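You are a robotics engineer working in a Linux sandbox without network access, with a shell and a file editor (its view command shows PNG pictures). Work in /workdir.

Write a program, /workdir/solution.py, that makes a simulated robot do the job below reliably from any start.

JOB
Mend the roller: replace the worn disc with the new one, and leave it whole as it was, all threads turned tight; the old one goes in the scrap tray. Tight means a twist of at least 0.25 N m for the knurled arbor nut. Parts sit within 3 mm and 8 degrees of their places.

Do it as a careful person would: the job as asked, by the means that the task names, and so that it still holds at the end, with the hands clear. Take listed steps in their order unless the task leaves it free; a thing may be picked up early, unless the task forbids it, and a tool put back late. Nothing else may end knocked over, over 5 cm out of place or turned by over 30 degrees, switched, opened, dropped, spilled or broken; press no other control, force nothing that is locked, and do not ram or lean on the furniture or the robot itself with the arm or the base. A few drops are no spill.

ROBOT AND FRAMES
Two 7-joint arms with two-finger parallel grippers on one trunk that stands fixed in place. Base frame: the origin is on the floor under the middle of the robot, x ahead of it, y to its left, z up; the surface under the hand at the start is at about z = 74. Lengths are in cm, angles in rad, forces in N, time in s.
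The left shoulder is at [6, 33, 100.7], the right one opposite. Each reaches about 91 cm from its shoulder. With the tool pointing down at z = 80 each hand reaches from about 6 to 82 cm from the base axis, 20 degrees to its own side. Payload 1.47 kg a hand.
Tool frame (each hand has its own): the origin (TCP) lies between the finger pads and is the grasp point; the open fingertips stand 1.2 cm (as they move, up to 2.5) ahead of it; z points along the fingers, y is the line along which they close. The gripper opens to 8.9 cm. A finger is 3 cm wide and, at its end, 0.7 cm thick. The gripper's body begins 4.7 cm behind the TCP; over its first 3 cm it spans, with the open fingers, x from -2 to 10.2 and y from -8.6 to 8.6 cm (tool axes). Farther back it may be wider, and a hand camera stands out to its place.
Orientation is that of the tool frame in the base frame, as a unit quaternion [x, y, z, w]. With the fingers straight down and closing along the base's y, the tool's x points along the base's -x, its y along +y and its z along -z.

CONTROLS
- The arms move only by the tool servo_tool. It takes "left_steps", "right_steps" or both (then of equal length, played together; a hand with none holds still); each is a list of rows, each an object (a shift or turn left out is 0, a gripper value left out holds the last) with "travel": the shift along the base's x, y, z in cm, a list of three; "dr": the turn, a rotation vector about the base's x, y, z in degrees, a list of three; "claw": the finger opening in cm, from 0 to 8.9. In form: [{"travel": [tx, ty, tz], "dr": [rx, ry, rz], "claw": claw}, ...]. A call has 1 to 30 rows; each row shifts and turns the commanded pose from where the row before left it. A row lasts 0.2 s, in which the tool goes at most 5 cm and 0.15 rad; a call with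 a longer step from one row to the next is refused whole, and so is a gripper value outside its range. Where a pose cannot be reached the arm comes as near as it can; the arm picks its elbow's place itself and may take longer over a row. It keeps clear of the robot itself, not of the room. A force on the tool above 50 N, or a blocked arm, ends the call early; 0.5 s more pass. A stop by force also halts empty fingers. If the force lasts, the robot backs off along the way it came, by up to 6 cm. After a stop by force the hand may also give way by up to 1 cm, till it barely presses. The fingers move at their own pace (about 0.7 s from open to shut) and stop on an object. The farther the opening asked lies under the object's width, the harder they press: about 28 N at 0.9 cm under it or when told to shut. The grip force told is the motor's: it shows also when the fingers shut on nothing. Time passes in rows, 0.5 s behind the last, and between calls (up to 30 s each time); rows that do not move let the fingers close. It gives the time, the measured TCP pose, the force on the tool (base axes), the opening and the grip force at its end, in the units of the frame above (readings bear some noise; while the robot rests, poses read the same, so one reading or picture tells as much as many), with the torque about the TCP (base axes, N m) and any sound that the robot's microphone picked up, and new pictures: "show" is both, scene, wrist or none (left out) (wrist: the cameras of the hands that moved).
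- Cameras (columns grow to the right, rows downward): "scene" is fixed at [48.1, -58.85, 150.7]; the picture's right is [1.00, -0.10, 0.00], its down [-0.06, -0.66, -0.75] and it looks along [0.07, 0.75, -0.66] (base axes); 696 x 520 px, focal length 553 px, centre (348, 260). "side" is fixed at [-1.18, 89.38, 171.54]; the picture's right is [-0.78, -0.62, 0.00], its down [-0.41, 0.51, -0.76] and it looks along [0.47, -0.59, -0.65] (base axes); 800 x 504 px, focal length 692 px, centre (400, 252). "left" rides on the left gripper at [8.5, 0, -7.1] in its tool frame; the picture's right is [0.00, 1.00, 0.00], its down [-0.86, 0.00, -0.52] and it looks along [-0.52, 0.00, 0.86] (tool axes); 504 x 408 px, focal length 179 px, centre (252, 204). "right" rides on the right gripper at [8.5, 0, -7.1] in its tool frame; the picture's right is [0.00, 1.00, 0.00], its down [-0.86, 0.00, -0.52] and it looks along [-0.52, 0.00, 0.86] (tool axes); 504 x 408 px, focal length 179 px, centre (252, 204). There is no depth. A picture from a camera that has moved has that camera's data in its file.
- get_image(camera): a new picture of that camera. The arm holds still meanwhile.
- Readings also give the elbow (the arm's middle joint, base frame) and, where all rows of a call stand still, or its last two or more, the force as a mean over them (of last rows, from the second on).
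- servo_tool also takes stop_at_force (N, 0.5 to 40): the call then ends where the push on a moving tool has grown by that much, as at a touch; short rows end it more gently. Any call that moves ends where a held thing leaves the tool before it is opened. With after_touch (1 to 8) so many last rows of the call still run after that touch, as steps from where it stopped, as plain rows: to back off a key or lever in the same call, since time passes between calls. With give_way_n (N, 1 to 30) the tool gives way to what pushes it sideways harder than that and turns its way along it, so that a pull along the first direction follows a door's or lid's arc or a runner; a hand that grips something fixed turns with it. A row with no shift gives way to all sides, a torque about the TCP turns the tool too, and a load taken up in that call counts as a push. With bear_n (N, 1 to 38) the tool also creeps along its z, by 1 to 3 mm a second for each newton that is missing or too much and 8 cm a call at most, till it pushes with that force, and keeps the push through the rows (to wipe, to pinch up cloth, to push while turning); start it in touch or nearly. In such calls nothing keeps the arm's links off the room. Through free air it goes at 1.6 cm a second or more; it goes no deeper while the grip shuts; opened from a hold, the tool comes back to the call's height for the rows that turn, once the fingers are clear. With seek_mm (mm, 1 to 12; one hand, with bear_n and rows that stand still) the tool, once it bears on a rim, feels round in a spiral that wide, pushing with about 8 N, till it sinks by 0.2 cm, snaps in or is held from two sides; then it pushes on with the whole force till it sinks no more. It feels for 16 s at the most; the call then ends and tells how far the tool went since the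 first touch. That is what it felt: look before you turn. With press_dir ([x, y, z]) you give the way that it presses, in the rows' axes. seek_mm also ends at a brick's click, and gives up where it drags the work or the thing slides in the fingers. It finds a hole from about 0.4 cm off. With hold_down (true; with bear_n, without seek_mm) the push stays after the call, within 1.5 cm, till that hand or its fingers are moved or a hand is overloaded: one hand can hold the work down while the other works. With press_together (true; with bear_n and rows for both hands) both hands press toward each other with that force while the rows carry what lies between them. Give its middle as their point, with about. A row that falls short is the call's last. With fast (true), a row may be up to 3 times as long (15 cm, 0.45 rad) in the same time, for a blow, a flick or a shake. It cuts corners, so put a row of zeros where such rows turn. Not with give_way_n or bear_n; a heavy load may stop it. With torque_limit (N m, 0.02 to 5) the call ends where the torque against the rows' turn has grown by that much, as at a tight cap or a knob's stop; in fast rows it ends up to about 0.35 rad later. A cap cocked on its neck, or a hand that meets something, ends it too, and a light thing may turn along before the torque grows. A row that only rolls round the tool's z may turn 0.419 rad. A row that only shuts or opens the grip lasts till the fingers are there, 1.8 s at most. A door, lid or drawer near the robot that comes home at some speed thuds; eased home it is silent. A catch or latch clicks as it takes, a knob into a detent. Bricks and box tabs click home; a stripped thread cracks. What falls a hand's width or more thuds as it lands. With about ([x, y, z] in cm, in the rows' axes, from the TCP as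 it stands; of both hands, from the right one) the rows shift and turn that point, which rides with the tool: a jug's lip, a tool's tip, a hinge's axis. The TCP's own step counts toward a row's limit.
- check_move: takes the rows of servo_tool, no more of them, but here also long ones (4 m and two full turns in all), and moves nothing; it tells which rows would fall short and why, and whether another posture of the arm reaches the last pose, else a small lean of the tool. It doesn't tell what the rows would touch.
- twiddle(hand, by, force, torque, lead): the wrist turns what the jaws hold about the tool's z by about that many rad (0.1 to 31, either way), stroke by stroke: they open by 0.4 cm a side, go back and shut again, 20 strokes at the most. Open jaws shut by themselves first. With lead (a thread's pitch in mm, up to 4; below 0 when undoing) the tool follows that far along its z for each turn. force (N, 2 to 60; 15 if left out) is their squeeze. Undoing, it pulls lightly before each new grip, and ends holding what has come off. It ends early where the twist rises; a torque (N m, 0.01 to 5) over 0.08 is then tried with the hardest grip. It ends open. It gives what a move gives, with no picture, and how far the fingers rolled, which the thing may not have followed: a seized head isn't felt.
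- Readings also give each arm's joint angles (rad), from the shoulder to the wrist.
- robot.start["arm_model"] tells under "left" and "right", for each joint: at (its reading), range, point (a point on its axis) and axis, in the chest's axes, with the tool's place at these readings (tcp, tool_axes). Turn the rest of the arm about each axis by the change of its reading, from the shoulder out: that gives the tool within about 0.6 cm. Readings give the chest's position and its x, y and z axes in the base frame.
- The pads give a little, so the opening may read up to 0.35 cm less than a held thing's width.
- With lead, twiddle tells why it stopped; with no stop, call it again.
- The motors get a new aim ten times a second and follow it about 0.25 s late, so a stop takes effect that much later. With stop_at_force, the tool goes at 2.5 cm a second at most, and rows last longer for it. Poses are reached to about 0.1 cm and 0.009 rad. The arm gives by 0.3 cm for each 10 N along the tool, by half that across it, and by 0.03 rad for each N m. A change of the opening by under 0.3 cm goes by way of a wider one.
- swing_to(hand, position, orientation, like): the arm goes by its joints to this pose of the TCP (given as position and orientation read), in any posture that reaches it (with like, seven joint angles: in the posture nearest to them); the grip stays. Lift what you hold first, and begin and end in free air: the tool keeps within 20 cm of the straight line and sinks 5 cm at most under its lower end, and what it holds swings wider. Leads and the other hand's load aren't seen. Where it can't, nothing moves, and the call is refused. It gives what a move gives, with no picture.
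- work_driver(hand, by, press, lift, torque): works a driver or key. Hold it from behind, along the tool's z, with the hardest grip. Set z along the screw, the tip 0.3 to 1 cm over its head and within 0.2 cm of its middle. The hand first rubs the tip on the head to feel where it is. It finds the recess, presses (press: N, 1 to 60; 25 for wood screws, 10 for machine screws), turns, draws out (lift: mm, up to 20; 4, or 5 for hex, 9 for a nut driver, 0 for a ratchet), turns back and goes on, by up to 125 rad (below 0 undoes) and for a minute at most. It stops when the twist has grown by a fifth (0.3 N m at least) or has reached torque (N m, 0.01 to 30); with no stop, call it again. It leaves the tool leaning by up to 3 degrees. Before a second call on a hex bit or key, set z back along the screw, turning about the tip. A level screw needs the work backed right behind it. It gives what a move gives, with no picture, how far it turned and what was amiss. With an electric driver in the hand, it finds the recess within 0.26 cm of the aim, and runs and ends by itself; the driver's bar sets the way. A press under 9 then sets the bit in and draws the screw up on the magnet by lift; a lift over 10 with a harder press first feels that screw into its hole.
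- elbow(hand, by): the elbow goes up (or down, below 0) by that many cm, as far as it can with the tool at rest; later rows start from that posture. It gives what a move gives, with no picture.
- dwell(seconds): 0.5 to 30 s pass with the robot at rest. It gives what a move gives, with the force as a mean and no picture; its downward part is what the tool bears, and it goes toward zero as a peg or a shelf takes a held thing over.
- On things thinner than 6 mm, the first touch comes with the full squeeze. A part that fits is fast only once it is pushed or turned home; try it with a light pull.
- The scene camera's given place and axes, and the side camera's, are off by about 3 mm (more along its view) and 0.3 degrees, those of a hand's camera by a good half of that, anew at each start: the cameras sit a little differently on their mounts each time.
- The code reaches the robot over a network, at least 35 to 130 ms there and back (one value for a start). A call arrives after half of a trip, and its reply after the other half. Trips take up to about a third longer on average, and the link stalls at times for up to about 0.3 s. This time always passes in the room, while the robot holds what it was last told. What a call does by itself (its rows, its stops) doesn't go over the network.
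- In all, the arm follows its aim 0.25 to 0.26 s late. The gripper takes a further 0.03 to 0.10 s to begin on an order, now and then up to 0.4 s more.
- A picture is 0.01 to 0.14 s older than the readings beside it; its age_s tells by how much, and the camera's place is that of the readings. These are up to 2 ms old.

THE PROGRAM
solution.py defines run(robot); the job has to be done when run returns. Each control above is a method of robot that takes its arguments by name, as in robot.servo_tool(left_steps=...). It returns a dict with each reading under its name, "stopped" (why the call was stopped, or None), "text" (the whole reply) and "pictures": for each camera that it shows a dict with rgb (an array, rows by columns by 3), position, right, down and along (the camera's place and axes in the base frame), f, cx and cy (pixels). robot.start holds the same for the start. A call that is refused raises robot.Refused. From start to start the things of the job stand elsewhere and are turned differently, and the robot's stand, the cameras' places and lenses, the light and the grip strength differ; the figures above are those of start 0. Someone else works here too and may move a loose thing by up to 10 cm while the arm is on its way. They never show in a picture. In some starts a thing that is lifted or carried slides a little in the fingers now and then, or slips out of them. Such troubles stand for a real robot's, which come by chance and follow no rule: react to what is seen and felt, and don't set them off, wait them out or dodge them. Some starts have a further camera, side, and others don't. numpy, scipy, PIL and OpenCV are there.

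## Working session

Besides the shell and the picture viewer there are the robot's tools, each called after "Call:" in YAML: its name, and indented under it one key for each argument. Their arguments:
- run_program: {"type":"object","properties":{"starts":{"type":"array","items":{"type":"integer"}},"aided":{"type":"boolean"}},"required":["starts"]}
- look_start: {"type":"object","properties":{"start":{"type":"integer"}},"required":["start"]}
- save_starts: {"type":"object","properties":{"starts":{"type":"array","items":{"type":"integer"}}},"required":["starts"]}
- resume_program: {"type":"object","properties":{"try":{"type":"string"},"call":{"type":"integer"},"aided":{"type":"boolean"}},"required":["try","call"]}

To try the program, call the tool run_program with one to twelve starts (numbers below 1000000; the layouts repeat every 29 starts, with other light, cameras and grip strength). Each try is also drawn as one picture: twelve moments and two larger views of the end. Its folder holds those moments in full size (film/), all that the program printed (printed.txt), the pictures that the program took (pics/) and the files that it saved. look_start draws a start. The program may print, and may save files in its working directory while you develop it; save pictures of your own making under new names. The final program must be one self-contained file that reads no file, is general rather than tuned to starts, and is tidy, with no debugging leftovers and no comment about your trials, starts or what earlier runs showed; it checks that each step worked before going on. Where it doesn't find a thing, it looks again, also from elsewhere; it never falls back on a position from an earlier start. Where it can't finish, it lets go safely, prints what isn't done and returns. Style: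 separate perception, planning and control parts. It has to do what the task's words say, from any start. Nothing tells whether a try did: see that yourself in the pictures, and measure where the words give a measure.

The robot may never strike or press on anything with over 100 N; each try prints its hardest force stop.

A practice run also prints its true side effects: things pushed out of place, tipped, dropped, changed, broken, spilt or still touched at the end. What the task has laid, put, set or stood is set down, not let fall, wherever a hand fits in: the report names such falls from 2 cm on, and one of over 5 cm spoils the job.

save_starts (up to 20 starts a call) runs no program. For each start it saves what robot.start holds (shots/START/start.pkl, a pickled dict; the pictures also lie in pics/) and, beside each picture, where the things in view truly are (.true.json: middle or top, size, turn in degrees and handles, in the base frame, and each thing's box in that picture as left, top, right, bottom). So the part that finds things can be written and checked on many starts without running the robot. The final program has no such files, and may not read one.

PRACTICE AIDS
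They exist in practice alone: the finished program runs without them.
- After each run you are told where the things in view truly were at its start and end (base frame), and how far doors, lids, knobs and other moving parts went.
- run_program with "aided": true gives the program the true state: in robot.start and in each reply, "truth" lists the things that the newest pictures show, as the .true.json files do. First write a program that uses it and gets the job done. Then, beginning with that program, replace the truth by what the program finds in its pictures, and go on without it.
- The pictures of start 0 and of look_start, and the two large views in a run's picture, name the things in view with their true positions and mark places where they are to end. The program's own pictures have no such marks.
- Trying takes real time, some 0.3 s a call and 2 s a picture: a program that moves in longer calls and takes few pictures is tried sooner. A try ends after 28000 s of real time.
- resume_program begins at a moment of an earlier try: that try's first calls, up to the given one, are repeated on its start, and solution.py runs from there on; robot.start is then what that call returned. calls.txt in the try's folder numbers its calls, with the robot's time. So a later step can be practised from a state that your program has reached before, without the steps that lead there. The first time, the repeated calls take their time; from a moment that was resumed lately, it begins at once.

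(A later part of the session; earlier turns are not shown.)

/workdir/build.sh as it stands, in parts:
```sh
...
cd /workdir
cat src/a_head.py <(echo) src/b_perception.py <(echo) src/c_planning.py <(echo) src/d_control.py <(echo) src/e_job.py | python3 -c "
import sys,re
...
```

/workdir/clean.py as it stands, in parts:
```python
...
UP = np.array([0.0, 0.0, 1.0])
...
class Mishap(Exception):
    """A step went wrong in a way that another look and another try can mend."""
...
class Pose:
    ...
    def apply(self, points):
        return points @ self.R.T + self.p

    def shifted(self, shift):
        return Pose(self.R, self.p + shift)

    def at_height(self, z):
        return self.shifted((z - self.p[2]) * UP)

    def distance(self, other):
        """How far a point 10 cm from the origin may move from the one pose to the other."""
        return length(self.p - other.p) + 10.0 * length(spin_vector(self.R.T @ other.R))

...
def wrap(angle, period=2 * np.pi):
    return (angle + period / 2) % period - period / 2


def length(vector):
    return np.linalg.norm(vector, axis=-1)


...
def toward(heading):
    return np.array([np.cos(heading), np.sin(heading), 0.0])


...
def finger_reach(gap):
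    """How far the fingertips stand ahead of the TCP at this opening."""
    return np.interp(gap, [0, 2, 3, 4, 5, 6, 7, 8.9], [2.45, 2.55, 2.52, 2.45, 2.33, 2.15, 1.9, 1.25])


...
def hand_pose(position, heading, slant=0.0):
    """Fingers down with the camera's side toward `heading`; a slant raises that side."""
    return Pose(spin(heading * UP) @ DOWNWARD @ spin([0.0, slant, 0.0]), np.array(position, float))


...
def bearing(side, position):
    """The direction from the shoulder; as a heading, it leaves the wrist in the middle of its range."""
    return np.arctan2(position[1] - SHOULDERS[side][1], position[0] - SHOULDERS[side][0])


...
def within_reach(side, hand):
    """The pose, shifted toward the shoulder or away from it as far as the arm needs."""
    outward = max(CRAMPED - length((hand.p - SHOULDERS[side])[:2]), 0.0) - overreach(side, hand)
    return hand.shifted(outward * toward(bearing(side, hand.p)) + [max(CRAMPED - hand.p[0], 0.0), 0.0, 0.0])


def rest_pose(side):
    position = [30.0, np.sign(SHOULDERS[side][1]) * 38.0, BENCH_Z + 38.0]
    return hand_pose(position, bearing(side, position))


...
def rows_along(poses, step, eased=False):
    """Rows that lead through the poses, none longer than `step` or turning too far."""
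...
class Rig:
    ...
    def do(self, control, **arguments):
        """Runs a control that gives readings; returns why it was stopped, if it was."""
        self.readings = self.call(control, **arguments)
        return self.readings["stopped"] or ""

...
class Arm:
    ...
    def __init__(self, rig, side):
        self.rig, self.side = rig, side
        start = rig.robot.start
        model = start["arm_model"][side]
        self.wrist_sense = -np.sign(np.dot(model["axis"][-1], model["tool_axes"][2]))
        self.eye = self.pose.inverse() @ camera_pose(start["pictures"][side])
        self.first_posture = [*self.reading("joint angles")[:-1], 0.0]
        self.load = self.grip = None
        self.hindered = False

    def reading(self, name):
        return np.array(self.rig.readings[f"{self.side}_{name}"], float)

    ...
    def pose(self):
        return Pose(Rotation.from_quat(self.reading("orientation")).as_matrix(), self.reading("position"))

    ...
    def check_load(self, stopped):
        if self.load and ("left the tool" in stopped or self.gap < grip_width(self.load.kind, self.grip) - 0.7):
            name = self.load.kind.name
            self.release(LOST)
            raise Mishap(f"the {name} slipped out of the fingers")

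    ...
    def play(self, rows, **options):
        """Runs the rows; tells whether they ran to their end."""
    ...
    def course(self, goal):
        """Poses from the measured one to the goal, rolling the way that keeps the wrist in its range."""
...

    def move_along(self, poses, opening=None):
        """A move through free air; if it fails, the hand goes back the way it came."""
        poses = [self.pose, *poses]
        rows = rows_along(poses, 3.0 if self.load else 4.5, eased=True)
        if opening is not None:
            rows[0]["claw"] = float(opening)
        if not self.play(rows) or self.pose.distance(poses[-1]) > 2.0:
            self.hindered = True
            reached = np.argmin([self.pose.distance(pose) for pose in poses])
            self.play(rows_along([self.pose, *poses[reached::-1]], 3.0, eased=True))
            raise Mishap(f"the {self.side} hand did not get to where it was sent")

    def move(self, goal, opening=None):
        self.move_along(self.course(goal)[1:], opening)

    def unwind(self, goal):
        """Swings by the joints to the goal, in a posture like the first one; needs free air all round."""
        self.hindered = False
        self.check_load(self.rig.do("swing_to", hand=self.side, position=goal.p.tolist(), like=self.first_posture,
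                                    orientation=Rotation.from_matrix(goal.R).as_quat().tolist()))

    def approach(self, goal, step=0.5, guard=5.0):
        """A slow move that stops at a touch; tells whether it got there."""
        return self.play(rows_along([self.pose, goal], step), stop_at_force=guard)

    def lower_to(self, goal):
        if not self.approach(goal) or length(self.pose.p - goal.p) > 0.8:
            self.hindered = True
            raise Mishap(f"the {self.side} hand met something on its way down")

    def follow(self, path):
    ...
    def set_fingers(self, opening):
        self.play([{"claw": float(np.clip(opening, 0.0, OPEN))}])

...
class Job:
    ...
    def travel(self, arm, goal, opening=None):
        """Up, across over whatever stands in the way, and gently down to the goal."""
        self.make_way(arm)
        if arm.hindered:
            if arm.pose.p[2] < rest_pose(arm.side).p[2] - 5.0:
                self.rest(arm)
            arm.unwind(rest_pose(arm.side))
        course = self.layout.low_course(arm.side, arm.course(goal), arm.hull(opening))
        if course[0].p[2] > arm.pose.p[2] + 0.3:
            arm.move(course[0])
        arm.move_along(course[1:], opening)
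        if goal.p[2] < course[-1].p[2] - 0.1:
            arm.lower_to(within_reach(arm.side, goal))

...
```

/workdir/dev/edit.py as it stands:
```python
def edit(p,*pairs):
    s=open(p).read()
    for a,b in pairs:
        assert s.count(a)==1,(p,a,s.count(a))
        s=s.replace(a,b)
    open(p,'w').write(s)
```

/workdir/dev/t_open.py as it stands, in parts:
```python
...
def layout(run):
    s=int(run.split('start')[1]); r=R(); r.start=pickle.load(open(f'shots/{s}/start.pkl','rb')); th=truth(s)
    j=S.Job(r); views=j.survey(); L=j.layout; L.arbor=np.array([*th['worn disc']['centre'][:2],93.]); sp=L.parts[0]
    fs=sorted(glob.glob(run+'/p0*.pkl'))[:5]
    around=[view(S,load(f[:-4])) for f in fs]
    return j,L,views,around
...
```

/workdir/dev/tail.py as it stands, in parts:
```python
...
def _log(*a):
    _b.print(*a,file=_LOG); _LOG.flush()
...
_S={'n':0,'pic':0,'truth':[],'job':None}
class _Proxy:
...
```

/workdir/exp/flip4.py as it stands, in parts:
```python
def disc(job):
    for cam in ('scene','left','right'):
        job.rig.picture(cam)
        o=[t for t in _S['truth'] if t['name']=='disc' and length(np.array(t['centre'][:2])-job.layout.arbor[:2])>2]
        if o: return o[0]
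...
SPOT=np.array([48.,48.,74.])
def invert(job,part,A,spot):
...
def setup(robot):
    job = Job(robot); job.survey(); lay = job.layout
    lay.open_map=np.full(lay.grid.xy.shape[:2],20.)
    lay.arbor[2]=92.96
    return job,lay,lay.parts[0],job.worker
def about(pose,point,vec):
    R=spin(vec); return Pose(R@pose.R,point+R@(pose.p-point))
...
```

```bash
cd /workdir && for f in runs/036*/log.txt; do echo $f; grep -B2 -A2 "claw 7.[34]" $f | grep -v "^--" | cut -c1-165; done
```

```text
runs/036_start0/log.txt
#148 t361 l 8r [-0.03, 0.01, -1.1] g6.0 -> p[43.2, 11.01, 76.27] h49.8 lean[29.2, 34.0] F[0.1, 0.0, -0.9] gap8.88 q7 2.0  
#149 t365 l 17r [1.56, 1.83, 0.05] g6.0 -> p[44.67, 12.79, 76.37] h49.1 lean[29.3, 34.2] F[0.6, -0.3, 1.8] gap8.88 q7 2.0  
#150 t366 l 1r [0.0, 0.0, 0.0] claw 7.3 g- -> p[44.72, 12.63, 76.61] h49.4 lean[29.4, 34.3] F[-1.1, -1.5, 8.7] gap7.92 q7 2.0  
#151 t369 l 1r [0.0, 0.0, 0.0] claw 8.9 g- -> p[44.66, 12.56, 76.83] h49.3 lean[29.4, 34.2] F[0.1, -0.2, 1.0] gap8.87 q7 2.0  
PRINT Trying again: the fingers did not close on the disc.
#175 t443 l 8r [-0.02, 0.01, -1.06] g6.0 -> p[43.78, 12.48, 76.35] h42.6 lean[33.1, 30.3] F[-0.3, -0.4, -1.0] gap8.87 q7 1.2  
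#176 t447 l 17r [1.83, 1.7, -0.03] g6.0 -> p[45.64, 14.15, 76.48] h42.8 lean[33.0, 30.3] F[-0.4, -0.1, 1.7] gap8.87 q7 1.1  
#177 t449 l 1r [0.0, 0.0, 0.0] claw 7.3 g- -> p[45.65, 13.97, 76.82] h42.7 lean[33.4, 30.5] F[0.2, -2.2, 8.3] gap7.79 q7 1.2  
#178 t451 l 1r [0.0, 0.0, 0.0] claw 8.9 g- -> p[45.58, 13.84, 76.89] h42.6 lean[33.3, 30.5] F[0.3, 0.0, -0.4] gap8.89 q7 1.2  
PRINT Trying again: the fingers did not close on the disc.
#202 t525 l 7r [-0.02, 0.03, -0.97] g6.0 -> p[45.29, 13.16, 76.34] h45.2 lean[31.6, 31.7] F[-0.3, -0.5, 0.7] gap8.89 q7 1.2  
#203 t529 l 17r [1.73, 1.81, -0.02] g6.0 -> p[47.03, 15.02, 76.4] h44.9 lean[31.7, 31.9] F[0.5, -0.3, 2.8] gap8.91 q7 1.1  
#204 t531 l 1r [0.0, 0.0, 0.0] claw 7.3 g- -> p[47.02, 14.86, 76.67] h45.4 lean[31.7, 32.0] F[0.1, -1.3, 6.4] gap7.82 q7 1.1  
#205 t532 l 1r [0.0, 0.0, 0.0] claw 8.9 g- -> p[47.0, 14.85, 76.76] h45.4 lean[31.8, 32.0] F[-0.3, 0.0, -0.3] gap8.90 q7 1.1  
PRINT Trying again: the fingers did not close on the disc.
#229 t607 l 17r [2.29, 0.8, -0.09] g6.0 -> p[47.45, 17.09, 76.27] h19.9 lean[42.1, 15.4] F[-0.2, 0.2, -0.3] gap8.90 q7 -0.8 STOP stopped in row 17 (left hand): the f
#230 t608 l 2r [0.16, -0.03, 0.15] g6.0 -> p[47.61, 17.06, 76.39] h19.9 lean[42.1, 15.4] F[0.0, 0.7, 0.2] gap8.90 q7 -0.8  
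#231 t609 l 1r [0.0, 0.0, 0.0] claw 7.3 g- -> p[47.58, 17.04, 76.72] h19.5 lean[42.7, 15.1] F[-0.9, -0.1, 8.8] gap7.86 q7 -0.8  
#232 t611 l 1r [0.0, 0.0, 0.0] claw 8.9 g- -> p[47.46, 16.98, 76.92] h19.6 lean[42.6, 15.2] F[0.2, -0.3, 0.3] gap8.89 q7 -0.8  
PRINT Trying again: the fingers did not close on the disc.
runs/036_start16/log.txt
#66 t159 l 7r [0.07, -0.02, -0.95] g6.0 -> p[38.6, -7.38, 76.35] h19.6 lean[42.3, 15.3] F[0.0, 0.3, -0.1] gap8.88 q7 1.7  
#67 t162 l 16r [2.2, 0.9, -0.02] g6.0 -> p[40.71, -6.39, 76.34] h20.1 lean[42.1, 15.6] F[0.1, 0.1, -0.4] gap8.88 q7 1.7  
#68 t164 l 1r [0.0, 0.0, 0.0] claw 7.3 g- -> p[40.7, -6.39, 76.36] h20.5 lean[42.2, 15.4] F[-0.2, -1.2, 0.0] gap8.88 q7 1.7  
#69 t166 l 8r [-2.58, -0.94, 2.17] g10.0 -> p[38.15, -7.38, 78.58] h20.5 lean[42.1, 15.3] F[0.8, -1.0, -2.5] gap8.86 q7 1.7  
     grip [([1.02, 0.0, 3.35], -49.0)]
#261 t812 l 8r [0.1, -0.06, -1.1] g6.0 -> p[61.72, 61.77, 76.3] h91.7 lean[-1.3, 44.9] F[1.1, 0.0, 0.6] gap8.82 q7 1.3  hardest press of base, trunk or arm so far: 5
#262 t816 l 18r [-0.05, 2.59, 0.03] g6.0 -> p[61.77, 64.3, 76.35] h92.2 lean[-1.8, 44.8] F[-0.9, 0.2, 0.5] gap8.89 q7 1.3  hardest press of base, trunk or arm so far
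#263 t817 l 1r [0.0, 0.0, 0.0] claw 7.3 g- -> p[61.77, 64.28, 76.36] h92.2 lean[-1.8, 44.8] F[-0.4, -0.1, -1.2] gap8.89 q7 1.3  hardest press of base, trunk or arm s
#264 t819 l 8r [0.11, -2.74, 2.18] g10.0 -> p[61.89, 61.54, 78.56] h92.6 lean[-1.5, 44.9] F[0.2, -1.0, -2.2] gap8.84 q7 1.2  hardest press of base, trunk or arm so f
     grip [([1.02, 0.0, 3.35], -49.0)]
#416 t1233 l 7r [-0.09, 0.1, -0.9] g6.0 -> p[46.39, -12.29, 76.42] h17.6 lean[43.0, 13.5] F[-0.2, -0.3, 0.8] gap8.89 q7 1.1  hardest press of base, trunk or arm so f
#417 t1237 l 18r [2.45, 0.84, -0.09] g6.0 -> p[48.91, -11.36, 76.45] h17.6 lean[43.0, 13.5] F[-0.2, 0.1, 1.8] gap8.90 q7 1.1  hardest press of base, trunk or arm so 
#418 t1239 l 1r [0.0, 0.0, 0.0] claw 7.3 g- -> p[48.93, -11.43, 76.84] h17.6 lean[42.9, 13.5] F[-3.5, 0.7, 6.8] gap7.76 q7 1.1  hardest press of base, trunk or arm s
#419 t1241 l 1r [0.0, 0.0, 0.0] claw 8.9 g- -> p[48.79, -11.47, 76.97] h17.6 lean[42.9, 13.5] F[0.3, 0.2, -1.0] gap8.90 q7 1.1  hardest press of base, trunk or arm s
PRINT Trying again: the fingers did not close on the disc.
#437 t1300 l 6r [-0.05, 0.09, -0.82] g6.0 -> p[48.9, -13.11, 76.33] h35.3 lean[36.6, 26.1] F[-0.9, -0.6, 0.0] gap8.90 q7 1.4  hardest press of base, trunk or arm so 
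#438 t1304 l 17r [2.06, 1.45, 0.0] g6.0 -> p[50.91, -11.63, 76.44] h35.9 lean[36.8, 25.7] F[-1.3, 0.4, 2.5] gap8.92 q7 1.4  hardest press of base, trunk or arm so fa
#439 t1306 l 1r [0.0, 0.0, 0.0] claw 7.3 g- -> p[50.9, -11.63, 76.44] h35.8 lean[36.8, 25.5] F[-1.9, 0.1, 3.1] gap8.92 q7 1.4  hardest press of base, trunk or arm so
#440 t1308 l 8r [-2.25, -1.56, 2.18] g10.0 -> p[48.72, -13.06, 78.5] h36.0 lean[36.7, 25.6] F[-0.2, 0.4, -3.5] gap8.82 q7 1.4  hardest press of base, trunk or arm so
     grip [([1.02, 0.0, 3.35], -49.0)]
runs/036_start17/log.txt
#99 t240 l 8r [0.08, -0.03, -1.06] g6.0 -> p[45.4, 40.31, 76.23] h-72.6 lean[13.0, -43.0] F[0.2, -0.1, 0.1] gap8.89 q7 -2.8  
#100 t244 l 17r [0.67, -2.44, 0.1] g6.0 -> p[45.99, 37.96, 76.52] h-73.2 lean[13.2, -42.9] F[-0.1, 1.1, 0.8] gap8.89 q7 -2.8  
#101 t245 l 1r [0.0, 0.0, 0.0] claw 7.3 g- -> p[46.08, 38.06, 76.87] h-73.4 lean[13.4, -43.0] F[-1.7, 2.8, 10.2] gap7.95 q7 -2.8  
#102 t247 l 1r [0.0, 0.0, 0.0] claw 8.9 g- -> p[46.09, 38.14, 77.01] h-73.4 lean[13.4, -43.0] F[0.2, 0.2, -0.4] gap8.88 q7 -2.8  
PRINT Trying again: the fingers did not close on the disc.
#126 t324 l 8r [0.07, 0.06, -1.06] g6.0 -> p[44.7, 38.38, 76.34] h-58.9 lean[23.4, -38.4] F[0.6, -0.3, 0.8] gap8.88 q7 -2.7  
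#127 t328 l 17r [1.25, -2.18, -0.01] g6.0 -> p[45.88, 36.25, 76.3] h-58.9 lean[23.4, -38.4] F[0.6, 0.1, -0.4] gap8.88 q7 -2.7  
#128 t329 l 1r [0.0, 0.0, 0.0] claw 7.3 g- -> p[45.86, 36.25, 76.31] h-58.5 lean[23.6, -38.3] F[-0.3, -0.1, 0.5] gap8.88 q7 -2.7  
#129 t331 l 8r [-1.44, 2.34, 2.17] g10.0 -> p[44.44, 38.51, 78.45] h-58.5 lean[23.7, -38.2] F[0.2, 0.1, -1.9] gap8.85 q7 -2.7  
     grip [([1.02, 0.0, 3.35], -49.0)]
#212 t577 l 6r [0.01, 0.03, -0.89] g6.0 -> p[33.24, 32.4, 76.36] h-67.3 lean[17.2, -41.5] F[-0.7, 0.2, -0.6] gap8.90 q7 -2.6  
#213 t581 l 17r [0.97, -2.35, -0.03] g6.0 -> p[34.18, 30.08, 76.35] h-67.3 lean[17.3, -41.4] F[0.0, 0.3, 2.0] gap8.90 q7 -2.6  
#214 t582 l 1r [0.0, 0.0, 0.0] claw 7.3 g- -> p[34.17, 30.14, 76.52] h-67.4 lean[17.2, -41.8] F[-1.7, 1.8, 10.8] gap8.37 q7 -2.6  
#215 t583 l 8r [-1.05, 2.55, 2.15] g10.0 -> p[33.78, 30.83, 77.04] h-67.0 lean[17.0, -41.5] F[0.2, -0.3, 0.2] gap7.30 q7 -2.6 STOP stopped in row 5 (left hand): the 
#216 t584 l 1r [0.0, 0.0, 0.0] claw 8.9 g- -> p[33.79, 30.84, 77.04] h-67.0 lean[17.0, -41.5] F[0.2, 0.2, -0.3] gap8.85 q7 -2.6  
#264 t743 l 6r [0.05, -0.02, -0.88] g6.0 -> p[34.87, 31.56, 76.3] h-81.7 lean[6.8, -44.3] F[0.2, -1.1, -0.2] gap8.85 q7 -1.6  
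#265 t747 l 17r [0.33, -2.48, 0.03] g6.0 -> p[35.25, 29.0, 76.36] h-81.4 lean[6.9, -44.5] F[0.6, 0.5, 0.9] gap8.85 q7 -1.5  
#266 t749 l 1r [0.0, 0.0, 0.0] claw 7.3 g- -> p[35.25, 29.0, 76.38] h-81.4 lean[6.9, -44.5] F[0.5, 0.1, 2.2] gap8.85 q7 -1.5  
#267 t751 l 8r [-0.42, 2.72, 2.16] g10.0 -> p[34.78, 31.86, 78.5] h-81.5 lean[6.8, -44.5] F[-1.1, -0.1, -1.3] gap8.82 q7 -1.5  
     grip [([1.02, 0.0, 3.35], -49.0)]
runs/036_start3/log.txt
#184 t473 r 8r [-0.29, 0.23, -1.0] g6.0 -> p[24.26, -40.72, 76.21] h-25.5 lean[-18.6, 9.0] F[0.7, -0.1, -0.7] gap8.90 q7 0.1  hardest press of base, trunk or arm so 
#185 t476 r 16r [-2.17, 1.02, -0.04] g6.0 -> p[22.12, -39.81, 76.15] h-25.6 lean[-18.6, 9.1] F[0.0, -0.1, -0.2] gap8.90 q7 0.1  hardest press of base, trunk or arm s
#186 t478 r 1r [0.0, 0.0, 0.0] claw 7.3 g- -> p[22.2, -39.86, 76.23] h-25.6 lean[-18.5, 8.9] F[1.5, 0.9, 3.1] gap7.70 q7 0.1  hardest press of base, trunk or arm so 
#187 t479 r 1r [0.0, 0.0, 0.0] claw 8.9 g- -> p[22.09, -39.86, 76.12] h-25.6 lean[-18.5, 8.9] F[-0.2, -0.5, 0.2] gap8.88 q7 0.1  hardest press of base, trunk or arm 
PRINT Trying again: the fingers did not close on the disc.
#209 t542 r 7r [-0.43, 0.18, -0.92] g6.0 -> p[23.64, -36.32, 76.21] h13.6 lean[-20.2, -5.0] F[0.4, -0.4, 0.0] gap8.88 q7 -0.1  hardest press of base, trunk or arm so
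#210 t546 r 17r [-2.44, -0.54, -0.04] g6.0 -> p[21.41, -36.74, 76.2] h13.7 lean[-19.9, -5.1] F[3.9, -2.2, -1.0] gap8.88 q7 -0.1  hardest press of base, trunk or arm 
#211 t547 r 1r [0.0, 0.0, 0.0] claw 7.3 g- -> p[21.41, -36.76, 76.21] h14.0 lean[-20.3, -5.1] F[2.6, -0.6, -0.2] gap8.91 q7 -0.1  hardest press of base, trunk or arm
#212 t549 r 8r [1.24, 0.31, 3.26] g10.0 -> p[22.47, -36.31, 79.46] h13.9 lean[-20.3, -5.0] F[-0.9, -0.3, -2.7] gap8.89 q7 -0.1  hardest press of base, trunk or arm s
     grip [([-3.44, 0.0, 2.54], 52.0)]
#238 t632 r 7r [-0.06, 0.03, -1.02] g6.0 -> p[29.22, -49.27, 76.34] h39.6 lean[34.5, 28.9] F[-0.6, 0.0, -0.3] gap8.89 q7 -1.3  hardest press of base, trunk or arm so
#239 t636 r 17r [1.96, 1.62, -0.02] g6.0 -> p[31.24, -47.56, 76.35] h39.7 lean[34.7, 28.5] F[-0.2, -1.3, 3.0] gap8.93 q7 -1.2  hardest press of base, trunk or arm so
#240 t636 r 1r [0.0, 0.0, 0.0] claw 7.3 g- -> p[31.25, -47.48, 76.35] h39.8 lean[34.6, 28.7] F[0.4, 0.7, -0.6] gap8.93 q7 -1.2  hardest press of base, trunk or arm s
#241 t639 r 8r [-2.11, -1.76, 2.17] g10.0 -> p[29.25, -49.24, 78.47] h39.6 lean[34.5, 28.4] F[0.2, -0.4, -2.4] gap8.83 q7 -1.3  hardest press of base, trunk or arm s
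     grip [([1.02, 0.0, 3.35], -49.0)]
#383 t1160 r 7r [-0.0, -0.12, -0.94] g6.0 -> p[45.32, -66.21, 76.46] h-118.3 lean[-21.2, -39.5] F[-0.3, -0.8, -0.1] gap8.90 q7 1.7  hardest press of base, trunk or a
#384 t1164 r 17r [-1.17, -2.1, -0.14] g6.0 -> p[44.25, -68.22, 76.35] h-118.3 lean[-21.2, -39.6] F[0.7, 1.6, 2.5] gap8.90 q7 1.7  hardest press of base, trunk or arm
#385 t1165 r 1r [0.0, 0.0, 0.0] claw 7.3 g- -> p[44.25, -68.29, 76.65] h-118.5 lean[-21.4, -39.7] F[0.4, 2.7, 11.2] gap7.86 q7 1.7  hardest press of base, trunk or a
#386 t1167 r 1r [0.0, 0.0, 0.0] claw 8.9 g- -> p[44.34, -68.13, 76.76] h-118.7 lean[-21.5, -39.8] F[-0.8, -0.6, 0.2] gap8.86 q7 1.7  hardest press of base, trunk or 
PRINT Trying again: the fingers did not close on the disc.
#405 t1228 r 7r [0.08, -0.03, -1.04] g6.0 -> p[37.08, -73.75, 76.33] h16.2 lean[43.2, 12.9] F[-0.3, -0.4, 0.2] gap8.86 q7 -1.1  hardest press of base, trunk or arm s
#406 t1232 r 17r [2.34, 0.61, -0.01] g6.0 -> p[39.47, -73.18, 76.34] h17.1 lean[43.0, 13.0] F[0.0, -0.9, 0.1] gap8.86 q7 -1.1  hardest press of base, trunk or arm so
#407 t1234 r 1r [0.0, 0.0, 0.0] claw 7.3 g- -> p[39.45, -73.17, 76.36] h17.1 lean[43.0, 13.0] F[-0.3, 0.3, 0.4] gap8.86 q7 -1.1  hardest press of base, trunk or arm 
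#408 t1236 r 8r [-2.63, -0.79, 2.17] g10.0 -> p[36.89, -73.93, 78.43] h17.3 lean[43.0, 13.0] F[-0.1, 0.1, -1.9] gap8.82 q7 -1.1  hardest press of base, trunk or arm 
     grip [([1.02, 0.0, 3.35], -49.0)]
#461 t1375 r 7r [-0.04, 0.04, -0.99] g6.0 -> p[50.83, -45.26, 76.29] h21.8 lean[41.7, 16.6] F[-0.4, 0.2, 0.2] gap8.87 q7 0.7  hardest press of base, trunk or arm so 
#462 t1379 r 17r [2.36, 0.83, 0.03] g6.0 -> p[53.29, -44.38, 76.35] h21.8 lean[41.7, 16.6] F[0.1, 0.7, 0.4] gap8.87 q7 0.7  hardest press of base, trunk or arm so fa
#463 t1380 r 1r [0.0, 0.0, 0.0] claw 7.3 g- -> p[53.28, -44.39, 76.35] h21.9 lean[41.7, 16.8] F[-0.9, -0.1, 2.6] gap8.87 q7 0.7  hardest press of base, trunk or arm 
#464 t1382 r 8r [-2.55, -1.03, 2.17] g10.0 -> p[50.63, -45.42, 78.39] h21.8 lean[41.7, 16.6] F[0.8, -0.3, -1.6] gap8.75 q7 0.7  hardest press of base, trunk or arm s
     grip [([1.02, 0.0, 3.35], -49.0)]
runs/036_start4/log.txt
runs/036_start5/log.txt
#120 t336 l 7r [0.04, -0.02, -0.92] g6.0 -> p[50.9, 0.47, 76.31] h-50.0 lean[28.7, -34.4] F[0.5, -0.2, -0.1] gap8.91 q7 -2.8  
#121 t340 l 17r [1.51, -2.0, 0.02] g6.0 -> p[52.45, -1.56, 76.47] h-50.4 lean[28.5, -35.0] F[-0.8, 0.5, 2.9] gap8.91 q7 -2.7  
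#122 t342 l 1r [0.0, 0.0, 0.0] claw 7.3 g- -> p[52.51, -1.59, 76.79] h-50.4 lean[28.5, -35.2] F[-0.8, 0.5, 7.1] gap7.88 q7 -2.7  
#123 t344 l 1r [0.0, 0.0, 0.0] claw 8.9 g- -> p[52.44, -1.46, 76.98] h-50.4 lean[28.5, -35.2] F[-0.4, -0.1, 0.2] gap8.88 q7 -2.7  
PRINT Trying again: the fingers did not close on the disc.
#140 t408 l 7r [0.02, -0.01, -0.98] g6.0 -> p[50.51, -0.91, 76.09] h-41.6 lean[16.0, -13.6] F[0.8, -1.1, 0.4] gap8.88 q7 -0.2  
#141 t412 l 18r [2.05, -1.68, 0.09] g6.0 -> p[52.58, -2.55, 76.11] h-41.3 lean[15.6, -13.8] F[-0.8, 1.6, 0.0] gap8.88 q7 -0.2  
#142 t414 l 1r [0.0, 0.0, 0.0] claw 7.3 g- -> p[52.62, -2.57, 76.26] h-41.2 lean[15.4, -13.7] F[-0.9, 1.7, 3.0] gap7.72 q7 -0.2  
#143 t414 l 1r [0.0, 0.0, 0.0] claw 8.9 g- -> p[52.57, -2.54, 76.07] h-41.2 lean[15.5, -13.8] F[0.6, -0.7, 0.4] gap8.87 q7 -0.2  
PRINT Trying again: the fingers did not close on the disc.
#160 t475 l 8r [-0.0, -0.07, -1.07] g6.0 -> p[53.69, -11.35, 76.14] h-115.0 lean[8.6, 18.8] F[0.2, 0.1, 0.7] gap8.87 q7 -0.9  
#161 t479 l 17r [1.07, 2.24, 0.04] g6.0 -> p[54.73, -9.16, 76.32] h-115.1 lean[9.1, 19.1] F[-0.3, -0.7, 1.3] gap8.87 q7 -0.9  
#162 t480 l 1r [0.0, 0.0, 0.0] claw 7.3 g- -> p[54.7, -9.35, 76.53] h-114.9 lean[9.4, 18.8] F[0.4, -1.0, 3.4] gap7.45 q7 -0.9  
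#163 t482 l 1r [0.0, 0.0, 0.0] claw 8.9 g- -> p[54.7, -9.36, 76.53] h-114.8 lean[9.4, 18.7] F[-0.4, 1.3, -0.6] gap8.86 q7 -0.9  
PRINT Trying again: the fingers did not close on the disc.
#182 t547 l 7r [0.01, -0.07, -1.02] g6.0 -> p[52.74, -8.95, 76.18] h47.5 lean[14.3, 15.0] F[1.6, -0.1, 1.8] gap8.86 q7 1.8  
#183 t551 l 17r [1.57, 1.88, -0.0] g6.0 -> p[54.12, -7.1, 76.2] h47.7 lean[13.9, 15.6] F[0.1, 0.4, 0.4] gap8.86 q7 1.8  
#184 t552 l 1r [0.0, 0.0, 0.0] claw 7.3 g- -> p[54.26, -7.29, 76.52] h47.8 lean[14.2, 15.0] F[-1.4, -1.0, 4.4] gap7.44 q7 1.8  
#185 t553 l 1r [0.0, 0.0, 0.0] claw 8.9 g- -> p[54.25, -7.28, 76.53] h47.9 lean[14.2, 14.9] F[-0.7, -0.7, -1.2] gap8.87 q7 1.8  
PRINT Trying again: the fingers did not close on the disc.
#209 t624 l 7r [-0.07, 0.05, -1.02] g6.0 -> p[53.38, 0.33, 76.28] h-36.6 lean[36.1, -26.6] F[0.6, -0.2, 0.4] gap8.87 q7 -2.5  
#210 t628 l 17r [2.0, -1.4, 0.05] g6.0 -> p[55.35, -0.94, 76.29] h-36.4 lean[36.3, -26.8] F[0.1, 0.7, 0.1] gap8.87 q7 -2.5  
#211 t629 l 1r [0.0, 0.0, 0.0] claw 7.3 g- -> p[55.38, -0.96, 76.32] h-36.3 lean[36.1, -27.1] F[-0.3, -0.4, 1.9] gap8.87 q7 -2.5  
#212 t631 l 8r [-2.2, 1.66, 2.16] g10.0 -> p[53.21, 0.71, 78.36] h-36.1 lean[36.0, -27.0] F[-0.2, 0.0, -2.2] gap8.84 q7 -2.5  
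     grip [([1.02, 0.0, 3.35], -49.0)]
#380 t1158 r 7r [-0.07, -0.08, -0.93] g6.0 -> p[41.88, -23.89, 76.33] h-50.5 lean[28.9, -34.3] F[-0.9, 0.7, -0.9] gap8.91 q7 2.8  
#381 t1162 r 17r [1.55, -1.94, 0.0] g6.0 -> p[43.37, -25.75, 76.39] h-50.0 lean[29.2, -34.0] F[-0.2, 0.8, 0.4] gap8.91 q7 2.8  
#382 t1162 r 1r [0.0, 0.0, 0.0] claw 7.3 g- -> p[43.38, -25.75, 76.41] h-49.7 lean[29.1, -34.3] F[-1.0, -0.3, 3.4] gap8.91 q7 2.8  
#383 t1165 r 8r [-1.78, 2.09, 2.17] g10.0 -> p[41.62, -23.68, 78.5] h-49.3 lean[29.0, -34.3] F[-0.2, -0.3, -2.2] gap8.80 q7 2.7  
     grip [([1.02, 0.0, 3.35], -49.0)]
#475 t1400 l 6r [-0.1, -0.03, -0.89] g6.0 -> p[46.96, 41.13, 76.42] h-61.4 lean[21.6, -39.4] F[-0.1, 0.1, 0.8] gap8.87 q7 -2.8  
#476 t1404 l 18r [1.24, -2.24, -0.09] g6.0 -> p[48.13, 38.98, 76.42] h-61.4 lean[21.6, -39.4] F[-0.7, 0.9, 1.1] gap8.87 q7 -2.7  
#477 t1405 l 1r [0.0, 0.0, 0.0] claw 7.3 g- -> p[48.12, 39.0, 76.43] h-61.4 lean[21.6, -39.4] F[0.3, 0.8, -0.8] gap8.87 q7 -2.7  
#478 t1407 l 8r [-1.32, 2.41, 2.17] g10.0 -> p[46.87, 41.27, 78.57] h-61.4 lean[21.7, -39.2] F[-0.6, 0.4, -2.4] gap8.84 q7 -2.7  
     grip [([1.02, 0.0, 3.35], -49.0)]
```

```bash
cd /workdir && python3 - <<'EOF'
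import sys; sys.path.insert(0,'dev')
from edit import edit
p='src/d_control.py'
s=open(p).read()
def cut(s,start,end,new):
    i=s.index(start); j=s.index(end,i); return s[:i]+new+s[j:]
s=cut(s,"    def move_along(self","    def approach(self",'''    def move_along(self, poses, opening=None):
        """A move through free air."""
        poses = [self.pose, *poses]
        rows = rows_along(poses, 3.0 if self.load else 4.5, eased=True)
        if opening is not None:
            rows[0]["claw"] = float(opening)
        if not self.play(rows) or self.pose.distance(poses[-1]) > 2.0:
            self.back_out(poses)
            raise Mishap(f"the {self.side} hand did not get to where it was sent")

    def move(self, goal, opening=None):
        self.move_along(self.course(goal)[1:], opening)

    def back_out(self, poses):
        """Leaves a failed move: back along its poses, upward, and by the joints into a posture like the first one."""
        reached, rest = np.argmin([self.pose.distance(pose) for pose in poses]), rest_pose(self.side)
        above = [poses[0].shifted(5.0 * UP), within_reach(self.side, poses[0].at_height(rest.p[2]))]
        self.play(rows_along([self.pose, *poses[reached::-1], *above], 3.0, eased=True))
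        self.check_load(self.rig.do("swing_to", hand=self.side, position=rest.p.tolist(), like=self.first_posture,
                                    orientation=Rotation.from_matrix(rest.R).as_quat().tolist()))

''')
open(p,'w').write(s)
edit(p,("        self.hindered = False\n",""),
('''    def lower_to(self, goal):
        if not self.approach(goal) or length(self.pose.p - goal.p) > 0.8:
            self.hindered = True
''','''    def lower_to(self, goal):
        start = self.pose
        if not self.approach(goal) or length(self.pose.p - goal.p) > 0.8:
            self.back_out([start])
'''))
edit('src/e_job.py',('''        if arm.hindered:
            if arm.pose.p[2] < rest_pose(arm.side).p[2] - 5.0:
                self.rest(arm)
            arm.unwind(rest_pose(arm.side))
''',''))
EOF
./build.sh && python3 dev/lint.py; grep -n hindered src/*.py
python3 - <<'EOF'
s=open('/workdir/exp/flip4.py').read()
s=s[:s.index("def about(")]
s+='''
def trial(job,A,name,slant,low,push,rng):
    t=invert(job,job.layout.parts[0],A,SPOT); assert t and t["tilt"]>170
    bench=job.layout.bench; c=np.array([*t['centre'][:2],bench]); side=1 if slant>=0 else -1
    b=bearing(A.side,c); opts=[b+w*rng.uniform(1.0,2.0) for w in (1,-1)]
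    heading=max(opts,key=lambda a:side*toward(a)@(SPOT-c)) if length(SPOT-c)>4 or 'h' not in _S.get('last',{}) else b+np.sign(wrap(_S['last']['h']-b))*rng.uniform(1.0,2.0)
    _S['last']={'h':heading}
    h=toward(heading)*side; err=rng.uniform(-.25,.25); c0=c; c=c+err*np.cross(UP,h)
    hand=hand_pose(np.zeros(3),heading,slant)
    blade=hand.apply(np.array([[x,0,z] for x in np.linspace(-1.5,1.5,31) for z in np.linspace(-2,finger_reach(8.9),40)]))
    lift=low-blade[:,2].min(); blade[:,2]+=lift
    lead=(blade[(blade[:,2]>1.0)&(blade[:,2]<2.2)]@h).max()
    H=lambda o:hand.shifted(c+lift*UP-(o+lead)*h)
    top=H(4.2).at_height(86)
    A.move(A.pose.at_height(max(A.pose.p[2],84)))
    if abs(wrap(top.turn-A.pose.turn))>1.2:
        A.move(hand_pose(A.pose.p,A.pose.turn)); A.move(hand_pose(top.p,heading))
    A.move(top,8.9); A.move(H(4.2).shifted(1.5*UP))
    A.approach(H(4.2),step=0.2); ok=A.approach(H(2.28-push),step=0.15,guard=6.); F=A.reading('force'); z=A.pose.p[2]-bench-lift
    t1=disc(job); m=np.array([*t1['centre'][:2],bench])-c0
    rel=np.array([*t1['centre'][:2],bench])-A.pose.p
    A.set_fingers(7.35); g1=A.gap; g2=tilt=None
    if g1>8.3:
        p=A.pose; A.approach(p.shifted(7*UP),guard=10.); A.rig.do('dwell',seconds=3); g2=A.gap; tilt=disc(job)['tilt']
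        A.approach(p.shifted(2.5*UP)); A.approach(p,step=0.15,guard=4.)
    A.set_fingers(8.9); A.approach(A.pose.shifted(-1.5*h+2*UP))
    _log('   ## %s slant %.2f low %.2f push %.1f err %.2f yaw %3.0f | ok %d moved %.2f %.2f tilt %d dz %.2f Fz %.1f off %.2f lat %.2f | gap %.2f lifted %s tilt %s'%(name,slant,low,push,err,(t1['yaw']-np.degrees(heading))%60,ok,m@h,m@np.cross(UP,h),t1['tilt'],z,F[2],rel@h-lead,rel@np.cross(UP,h),g1,g2,tilt))
VARIANTS=[('A',.9,.42,.5),('B',.9,.15,1.5),('C',.62,.2,1.5),('D',.37,.5,1.5),('E',0.,.3,1.5),('F',.62,.2,.6),('G',.75,.15,1.5),('H',-.37,.3,1.5)]
def _exp(robot):
    job,lay,part,A=setup(robot)
    rng=np.random.default_rng(int(robot.start['pictures']['scene']['rgb'].sum()))
    for k in range(3):
        for v in VARIANTS:
            try: trial(job,A,*v,rng)
            except Mishap as e: _log('   ## MISHAP',e)
def run(robot):
    _S['truth']=robot.start.get('truth')
    try: _exp(_Proxy(robot))
    except Exception: _log(_tb.format_exc())
'''
open('/workdir/exp/flip5.py','w').write(s)
EOF
cat clean.py dev/tail.py exp/flip5.py > solution.py
```

```text
1965 solution.py
unused globals ['run']
unused members []
unknown members ['CELL']
```

Call:
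run_program:
  starts: [0,29,58,87]
  aided: true

```text
start 0: the program ran to its end; ended at 220 s after 131 calls; force stops 0; side effects: br disc was dropped, not set down; picture: runs/037_start0/film.png
truly, at the start (base frame, cm): disc middle [61.5, 13.0, 79.3], turned -90.0 degrees; disc middle [61.5, 13.0, 82.5], turned -90.0 degrees; disc middle [50.7, 36.3, 75.1], turned 177.0 degrees; disc middle [61.5, 13.0, 88.9], turned -90.0 degrees; roller flange middle [61.5, 13.0, 90.5], turned -90.0 degrees; knurled arbor nut middle [61.5, 13.0, 92.0], turned -90.0 degrees; worn disc middle [61.5, 13.0, 85.7], turned -90.0 degrees; scrap top [57.7, -12.0, 74.4], turned -86.0 degrees; scrap tray middle [57.7, -12.0, 75.7], turned -86.0 degrees
truly, at the end (base frame, cm):

start 29: the program ran to its end; ended at 218 s after 122 calls; force stops 0; side effects: none; picture: runs/037_start29/film.png
truly, at the start (base frame, cm): disc middle [61.5, 13.0, 79.3], turned -90.0 degrees; disc middle [61.5, 13.0, 82.5], turned -90.0 degrees; disc middle [50.7, 36.3, 75.1], turned 177.0 degrees; disc middle [61.5, 13.0, 88.9], turned -90.0 degrees; roller flange middle [61.5, 13.0, 90.5], turned -90.0 degrees; knurled arbor nut middle [61.5, 13.0, 92.0], turned -90.0 degrees; worn disc middle [61.5, 13.0, 85.7], turned -90.0 degrees; scrap top [57.7, -12.0, 74.4], turned -86.0 degrees
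truly, at the end (base frame, cm): disc middle [61.5, 13.0, 79.3], turned -90.0 degrees; disc middle [61.5, 13.0, 82.5], turned -90.0 degrees; disc middle [47.9, 52.4, 75.1], turned -125.0 degrees; disc middle [61.5, 13.0, 88.9], turned -90.0 degrees; roller flange middle [61.5, 13.0, 90.5], turned -90.0 degrees; knurled arbor nut middle [61.5, 13.0, 92.0], turned -90.0 degrees; worn disc middle [61.5, 13.0, 85.7], turned -90.0 degrees; scrap top [57.7, -12.0, 74.4], turned -86.0 degrees

start 58: the program ran to its end; ended at 82 s after 46 calls; force stops 0; side effects: none; picture: runs/037_start58/film.png
truly, at the start (base frame, cm): disc middle [61.5, 13.0, 79.3], turned -90.0 degrees; disc middle [61.5, 13.0, 82.5], turned -90.0 degrees; disc middle [50.7, 36.3, 75.1], turned 177.0 degrees; disc middle [61.5, 13.0, 88.9], turned -90.0 degrees; roller flange middle [61.5, 13.0, 90.5], turned -90.0 degrees; knurled arbor nut middle [61.5, 13.0, 92.0], turned -90.0 degrees; worn disc middle [61.5, 13.0, 85.7], turned -90.0 degrees; scrap top [57.7, -12.0, 74.4], turned -86.0 degrees; scrap tray middle [57.7, -12.0, 75.7], turned -86.0 degrees
truly, at the end (base frame, cm):

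start 87: the program ran to its end; ended at 180 s after 119 calls; force stops 0; side effects: br disc was dropped, not set down; picture: runs/037_start87/film.png
truly, at the start (base frame, cm): disc middle [61.5, 13.0, 79.3], turned -90.0 degrees; disc middle [61.5, 13.0, 82.5], turned -90.0 degrees; disc middle [50.7, 36.3, 75.1], turned 177.0 degrees; disc middle [61.5, 13.0, 88.9], turned -90.0 degrees; roller flange middle [61.5, 13.0, 90.5], turned -90.0 degrees; knurled arbor nut middle [61.5, 13.0, 92.0], turned -90.0 degrees; worn disc middle [61.5, 13.0, 85.7], turned -90.0 degrees; scrap top [57.7, -12.0, 74.4], turned -86.0 degrees
truly, at the end (base frame, cm): disc middle [61.5, 13.0, 79.3], turned -90.0 degrees; disc middle [61.5, 13.0, 82.5], turned -90.0 degrees; disc middle [51.1, 33.5, 75.1], turned 42.0 degrees; disc middle [61.5, 13.0, 88.9], turned -90.0 degrees; roller flange middle [61.5, 13.0, 90.5], turned -90.0 degrees; knurled arbor nut middle [61.5, 13.0, 92.0], turned -90.0 degrees; worn disc middle [61.5, 13.0, 85.7], turned -90.0 degrees; scrap top [57.7, -12.0, 74.4], turned -86.0 degrees
```

```bash
cd /workdir && ls && ls runs | tail -20 && for d in runs/037_*; do echo "== $d"; ls $d; grep "##\|Error" $d/log.txt | head -20; tail -12 $d/printed.txt; done
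```

```text
build.sh
clean.py
dev
exp
old
pics
runs
shots
solution.py
src
start0
026_start7
027_start7
028_start0
029_start7
030_start7
031_start7
032_start87
033_start87
034_start87
035_start87
036_start0
036_start16
036_start17
036_start3
036_start4
036_start5
037_start0
037_start29
037_start58
037_start87
== runs/037_start0
calls.txt
film
film.png
log.txt
p001.pkl
p007.pkl
p010.pkl
p013.pkl
p016.pkl
p022.pkl
p023.pkl
p026.pkl
p029.pkl
p032.pkl
p035.pkl
p041.pkl
p042.pkl
p045.pkl
p048.pkl
p051.pkl
p054.pkl
p060.pkl
p061.pkl
p064.pkl
p067.pkl
p070.pkl
p074.pkl
p080.pkl
p081.pkl
p090.pkl
p094.pkl
p100.pkl
p104.pkl
p110.pkl
p114.pkl
p119.pkl
p125.pkl
p129.pkl
p130.pkl
p131.pkl
pics
printed.txt
solution.py
   ## dropped ([51.1, 28.8, 75.1], 0) tcp [48.08, 47.98, 99.0] gap 8.88 F [0.3, 0.0, 0.0]
   ## dropped ([51.7, 34.5, 75.1], 0) tcp [48.11, 48.03, 98.97] gap 8.86 F [-0.8, 0.3, -0.3]
   ## dropped ([51.2, 33.8, 75.1], 0) tcp [47.82, 48.11, 98.88] gap 8.9 F [0.1, -0.1, -0.4]
   ## dropped ([47.5, 47.6, 75.1], 180) tcp [47.99, 48.09, 99.04] gap 8.89 F [0.2, 0.2, 0.1]
   ## A slant 0.90 low 0.42 push 0.5 err 0.20 yaw  42 | ok 1 moved 0.08 0.18 tilt 180 dz 0.09 Fz 1.0 off 1.93 lat -0.09 | gap 7.95 lifted None tilt None
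   ## B slant 0.90 low 0.15 push 1.5 err 0.11 yaw  45 | ok 1 moved 0.76 -0.01 tilt 180 dz 0.04 Fz 3.7 off 1.74 lat 0.02 | gap 7.97 lifted None tilt None
   ## C slant 0.62 low 0.20 push 1.5 err -0.05 yaw  56 | ok 1 moved 1.00 -0.12 tilt 180 dz -0.06 Fz -0.4 off 1.97 lat -0.01 | gap 8.89 lifted 8.89 tilt 179
   ## D slant 0.37 low 0.50 push 1.5 err 0.05 yaw  22 | ok 1 moved 1.20 -0.05 tilt 180 dz 0.02 Fz -0.1 off 1.99 lat -0.06 | gap 7.49 lifted None tilt None
TypeError: 'NoneType' object is not subscriptable
== runs/037_start29
calls.txt
film
film.png
log.txt
p001.pkl
p007.pkl
p010.pkl
p013.pkl
p017.pkl
p023.pkl
p024.pkl
p027.pkl
p030.pkl
p033.pkl
p037.pkl
p043.pkl
p044.pkl
p047.pkl
p050.pkl
p053.pkl
p058.pkl
p064.pkl
p065.pkl
p068.pkl
p071.pkl
p074.pkl
p078.pkl
p082.pkl
p085.pkl
p088.pkl
p091.pkl
p096.pkl
p102.pkl
p103.pkl
p107.pkl
p110.pkl
p113.pkl
p116.pkl
pics
printed.txt
solution.py
   ## dropped ([49.9, 33.6, 75.1], 0) tcp [47.88, 48.05, 98.83] gap 8.89 F [0.1, 0.2, 0.5]
   ## dropped ([47.7, 31.8, 75.1], 0) tcp [48.02, 48.03, 98.96] gap 8.88 F [-0.5, 0.2, 0.4]
   ## dropped ([52.1, 28.7, 75.1], 0) tcp [48.13, 48.03, 98.96] gap 8.88 F [-0.7, 0.4, -0.2]
   ## mishap the disc slipped out of the fingers
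   ## dropped ([49.5, 45.7, 79.0], 90) tcp [48.03, 47.96, 98.82] gap 8.88 F [-0.4, -0.6, -0.1]
AssertionError
== runs/037_start58
calls.txt
film
film.png
log.txt
p001.pkl
p007.pkl
p010.pkl
p013.pkl
p017.pkl
p023.pkl
p024.pkl
p030.pkl
p034.pkl
p040.pkl
p044.pkl
p045.pkl
p046.pkl
pics
printed.txt
solution.py
   ## dropped ([48.8, 50.0, 75.1], 180) tcp [48.06, 47.85, 98.83] gap 8.88 F [0.0, -1.1, 1.0]
   ## A slant 0.90 low 0.42 push 0.5 err -0.20 yaw  17 | ok 1 moved 0.10 -0.20 tilt 180 dz 0.07 Fz 0.2 off 1.73 lat -0.01 | gap 7.89 lifted None tilt None
   ## B slant 0.90 low 0.15 push 1.5 err 0.16 yaw  40 | ok 1 moved 0.91 0.26 tilt 180 dz 0.15 Fz 1.7 off 1.69 lat 0.02 | gap 7.98 lifted None tilt None
TypeError: 'NoneType' object is not subscriptable
== runs/037_start87
calls.txt
film
film.png
log.txt
p001.pkl
p007.pkl
p010.pkl
p013.pkl
p018.pkl
p024.pkl
p025.pkl
p028.pkl
p031.pkl
p034.pkl
p037.pkl
p043.pkl
p044.pkl
p047.pkl
p050.pkl
p053.pkl
p056.pkl
p062.pkl
p063.pkl
p066.pkl
p069.pkl
p072.pkl
p075.pkl
p081.pkl
p082.pkl
p085.pkl
p088.pkl
p091.pkl
p094.pkl
p100.pkl
p101.pkl
p104.pkl
p107.pkl
p110.pkl
p113.pkl
p119.pkl
pics
printed.txt
solution.py
   ## dropped ([53.1, 29.9, 75.1], 0) tcp [48.02, 48.14, 98.99] gap 8.86 F [0.1, 1.1, 0.7]
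   ## dropped ([49.6, 34.5, 75.1], 0) tcp [48.09, 48.16, 98.99] gap 8.88 F [0.9, 0.8, -0.7]
   ## dropped ([54.0, 31.3, 75.1], 0) tcp [48.01, 48.09, 98.95] gap 8.86 F [0.0, 0.9, 0.2]
   ## dropped ([52.3, 33.1, 75.1], 0) tcp [47.84, 48.03, 99.06] gap 8.84 F [0.3, 0.9, 0.3]
   ## dropped ([48.0, 46.5, 75.1], 0) tcp [47.98, 48.12, 98.92] gap 8.88 F [0.5, -1.4, 0.3]
   ## dropped ([51.1, 33.5, 75.1], 0) tcp [47.92, 47.94, 98.99] gap 8.9 F [-0.7, -0.7, 0.1]
AssertionError
```

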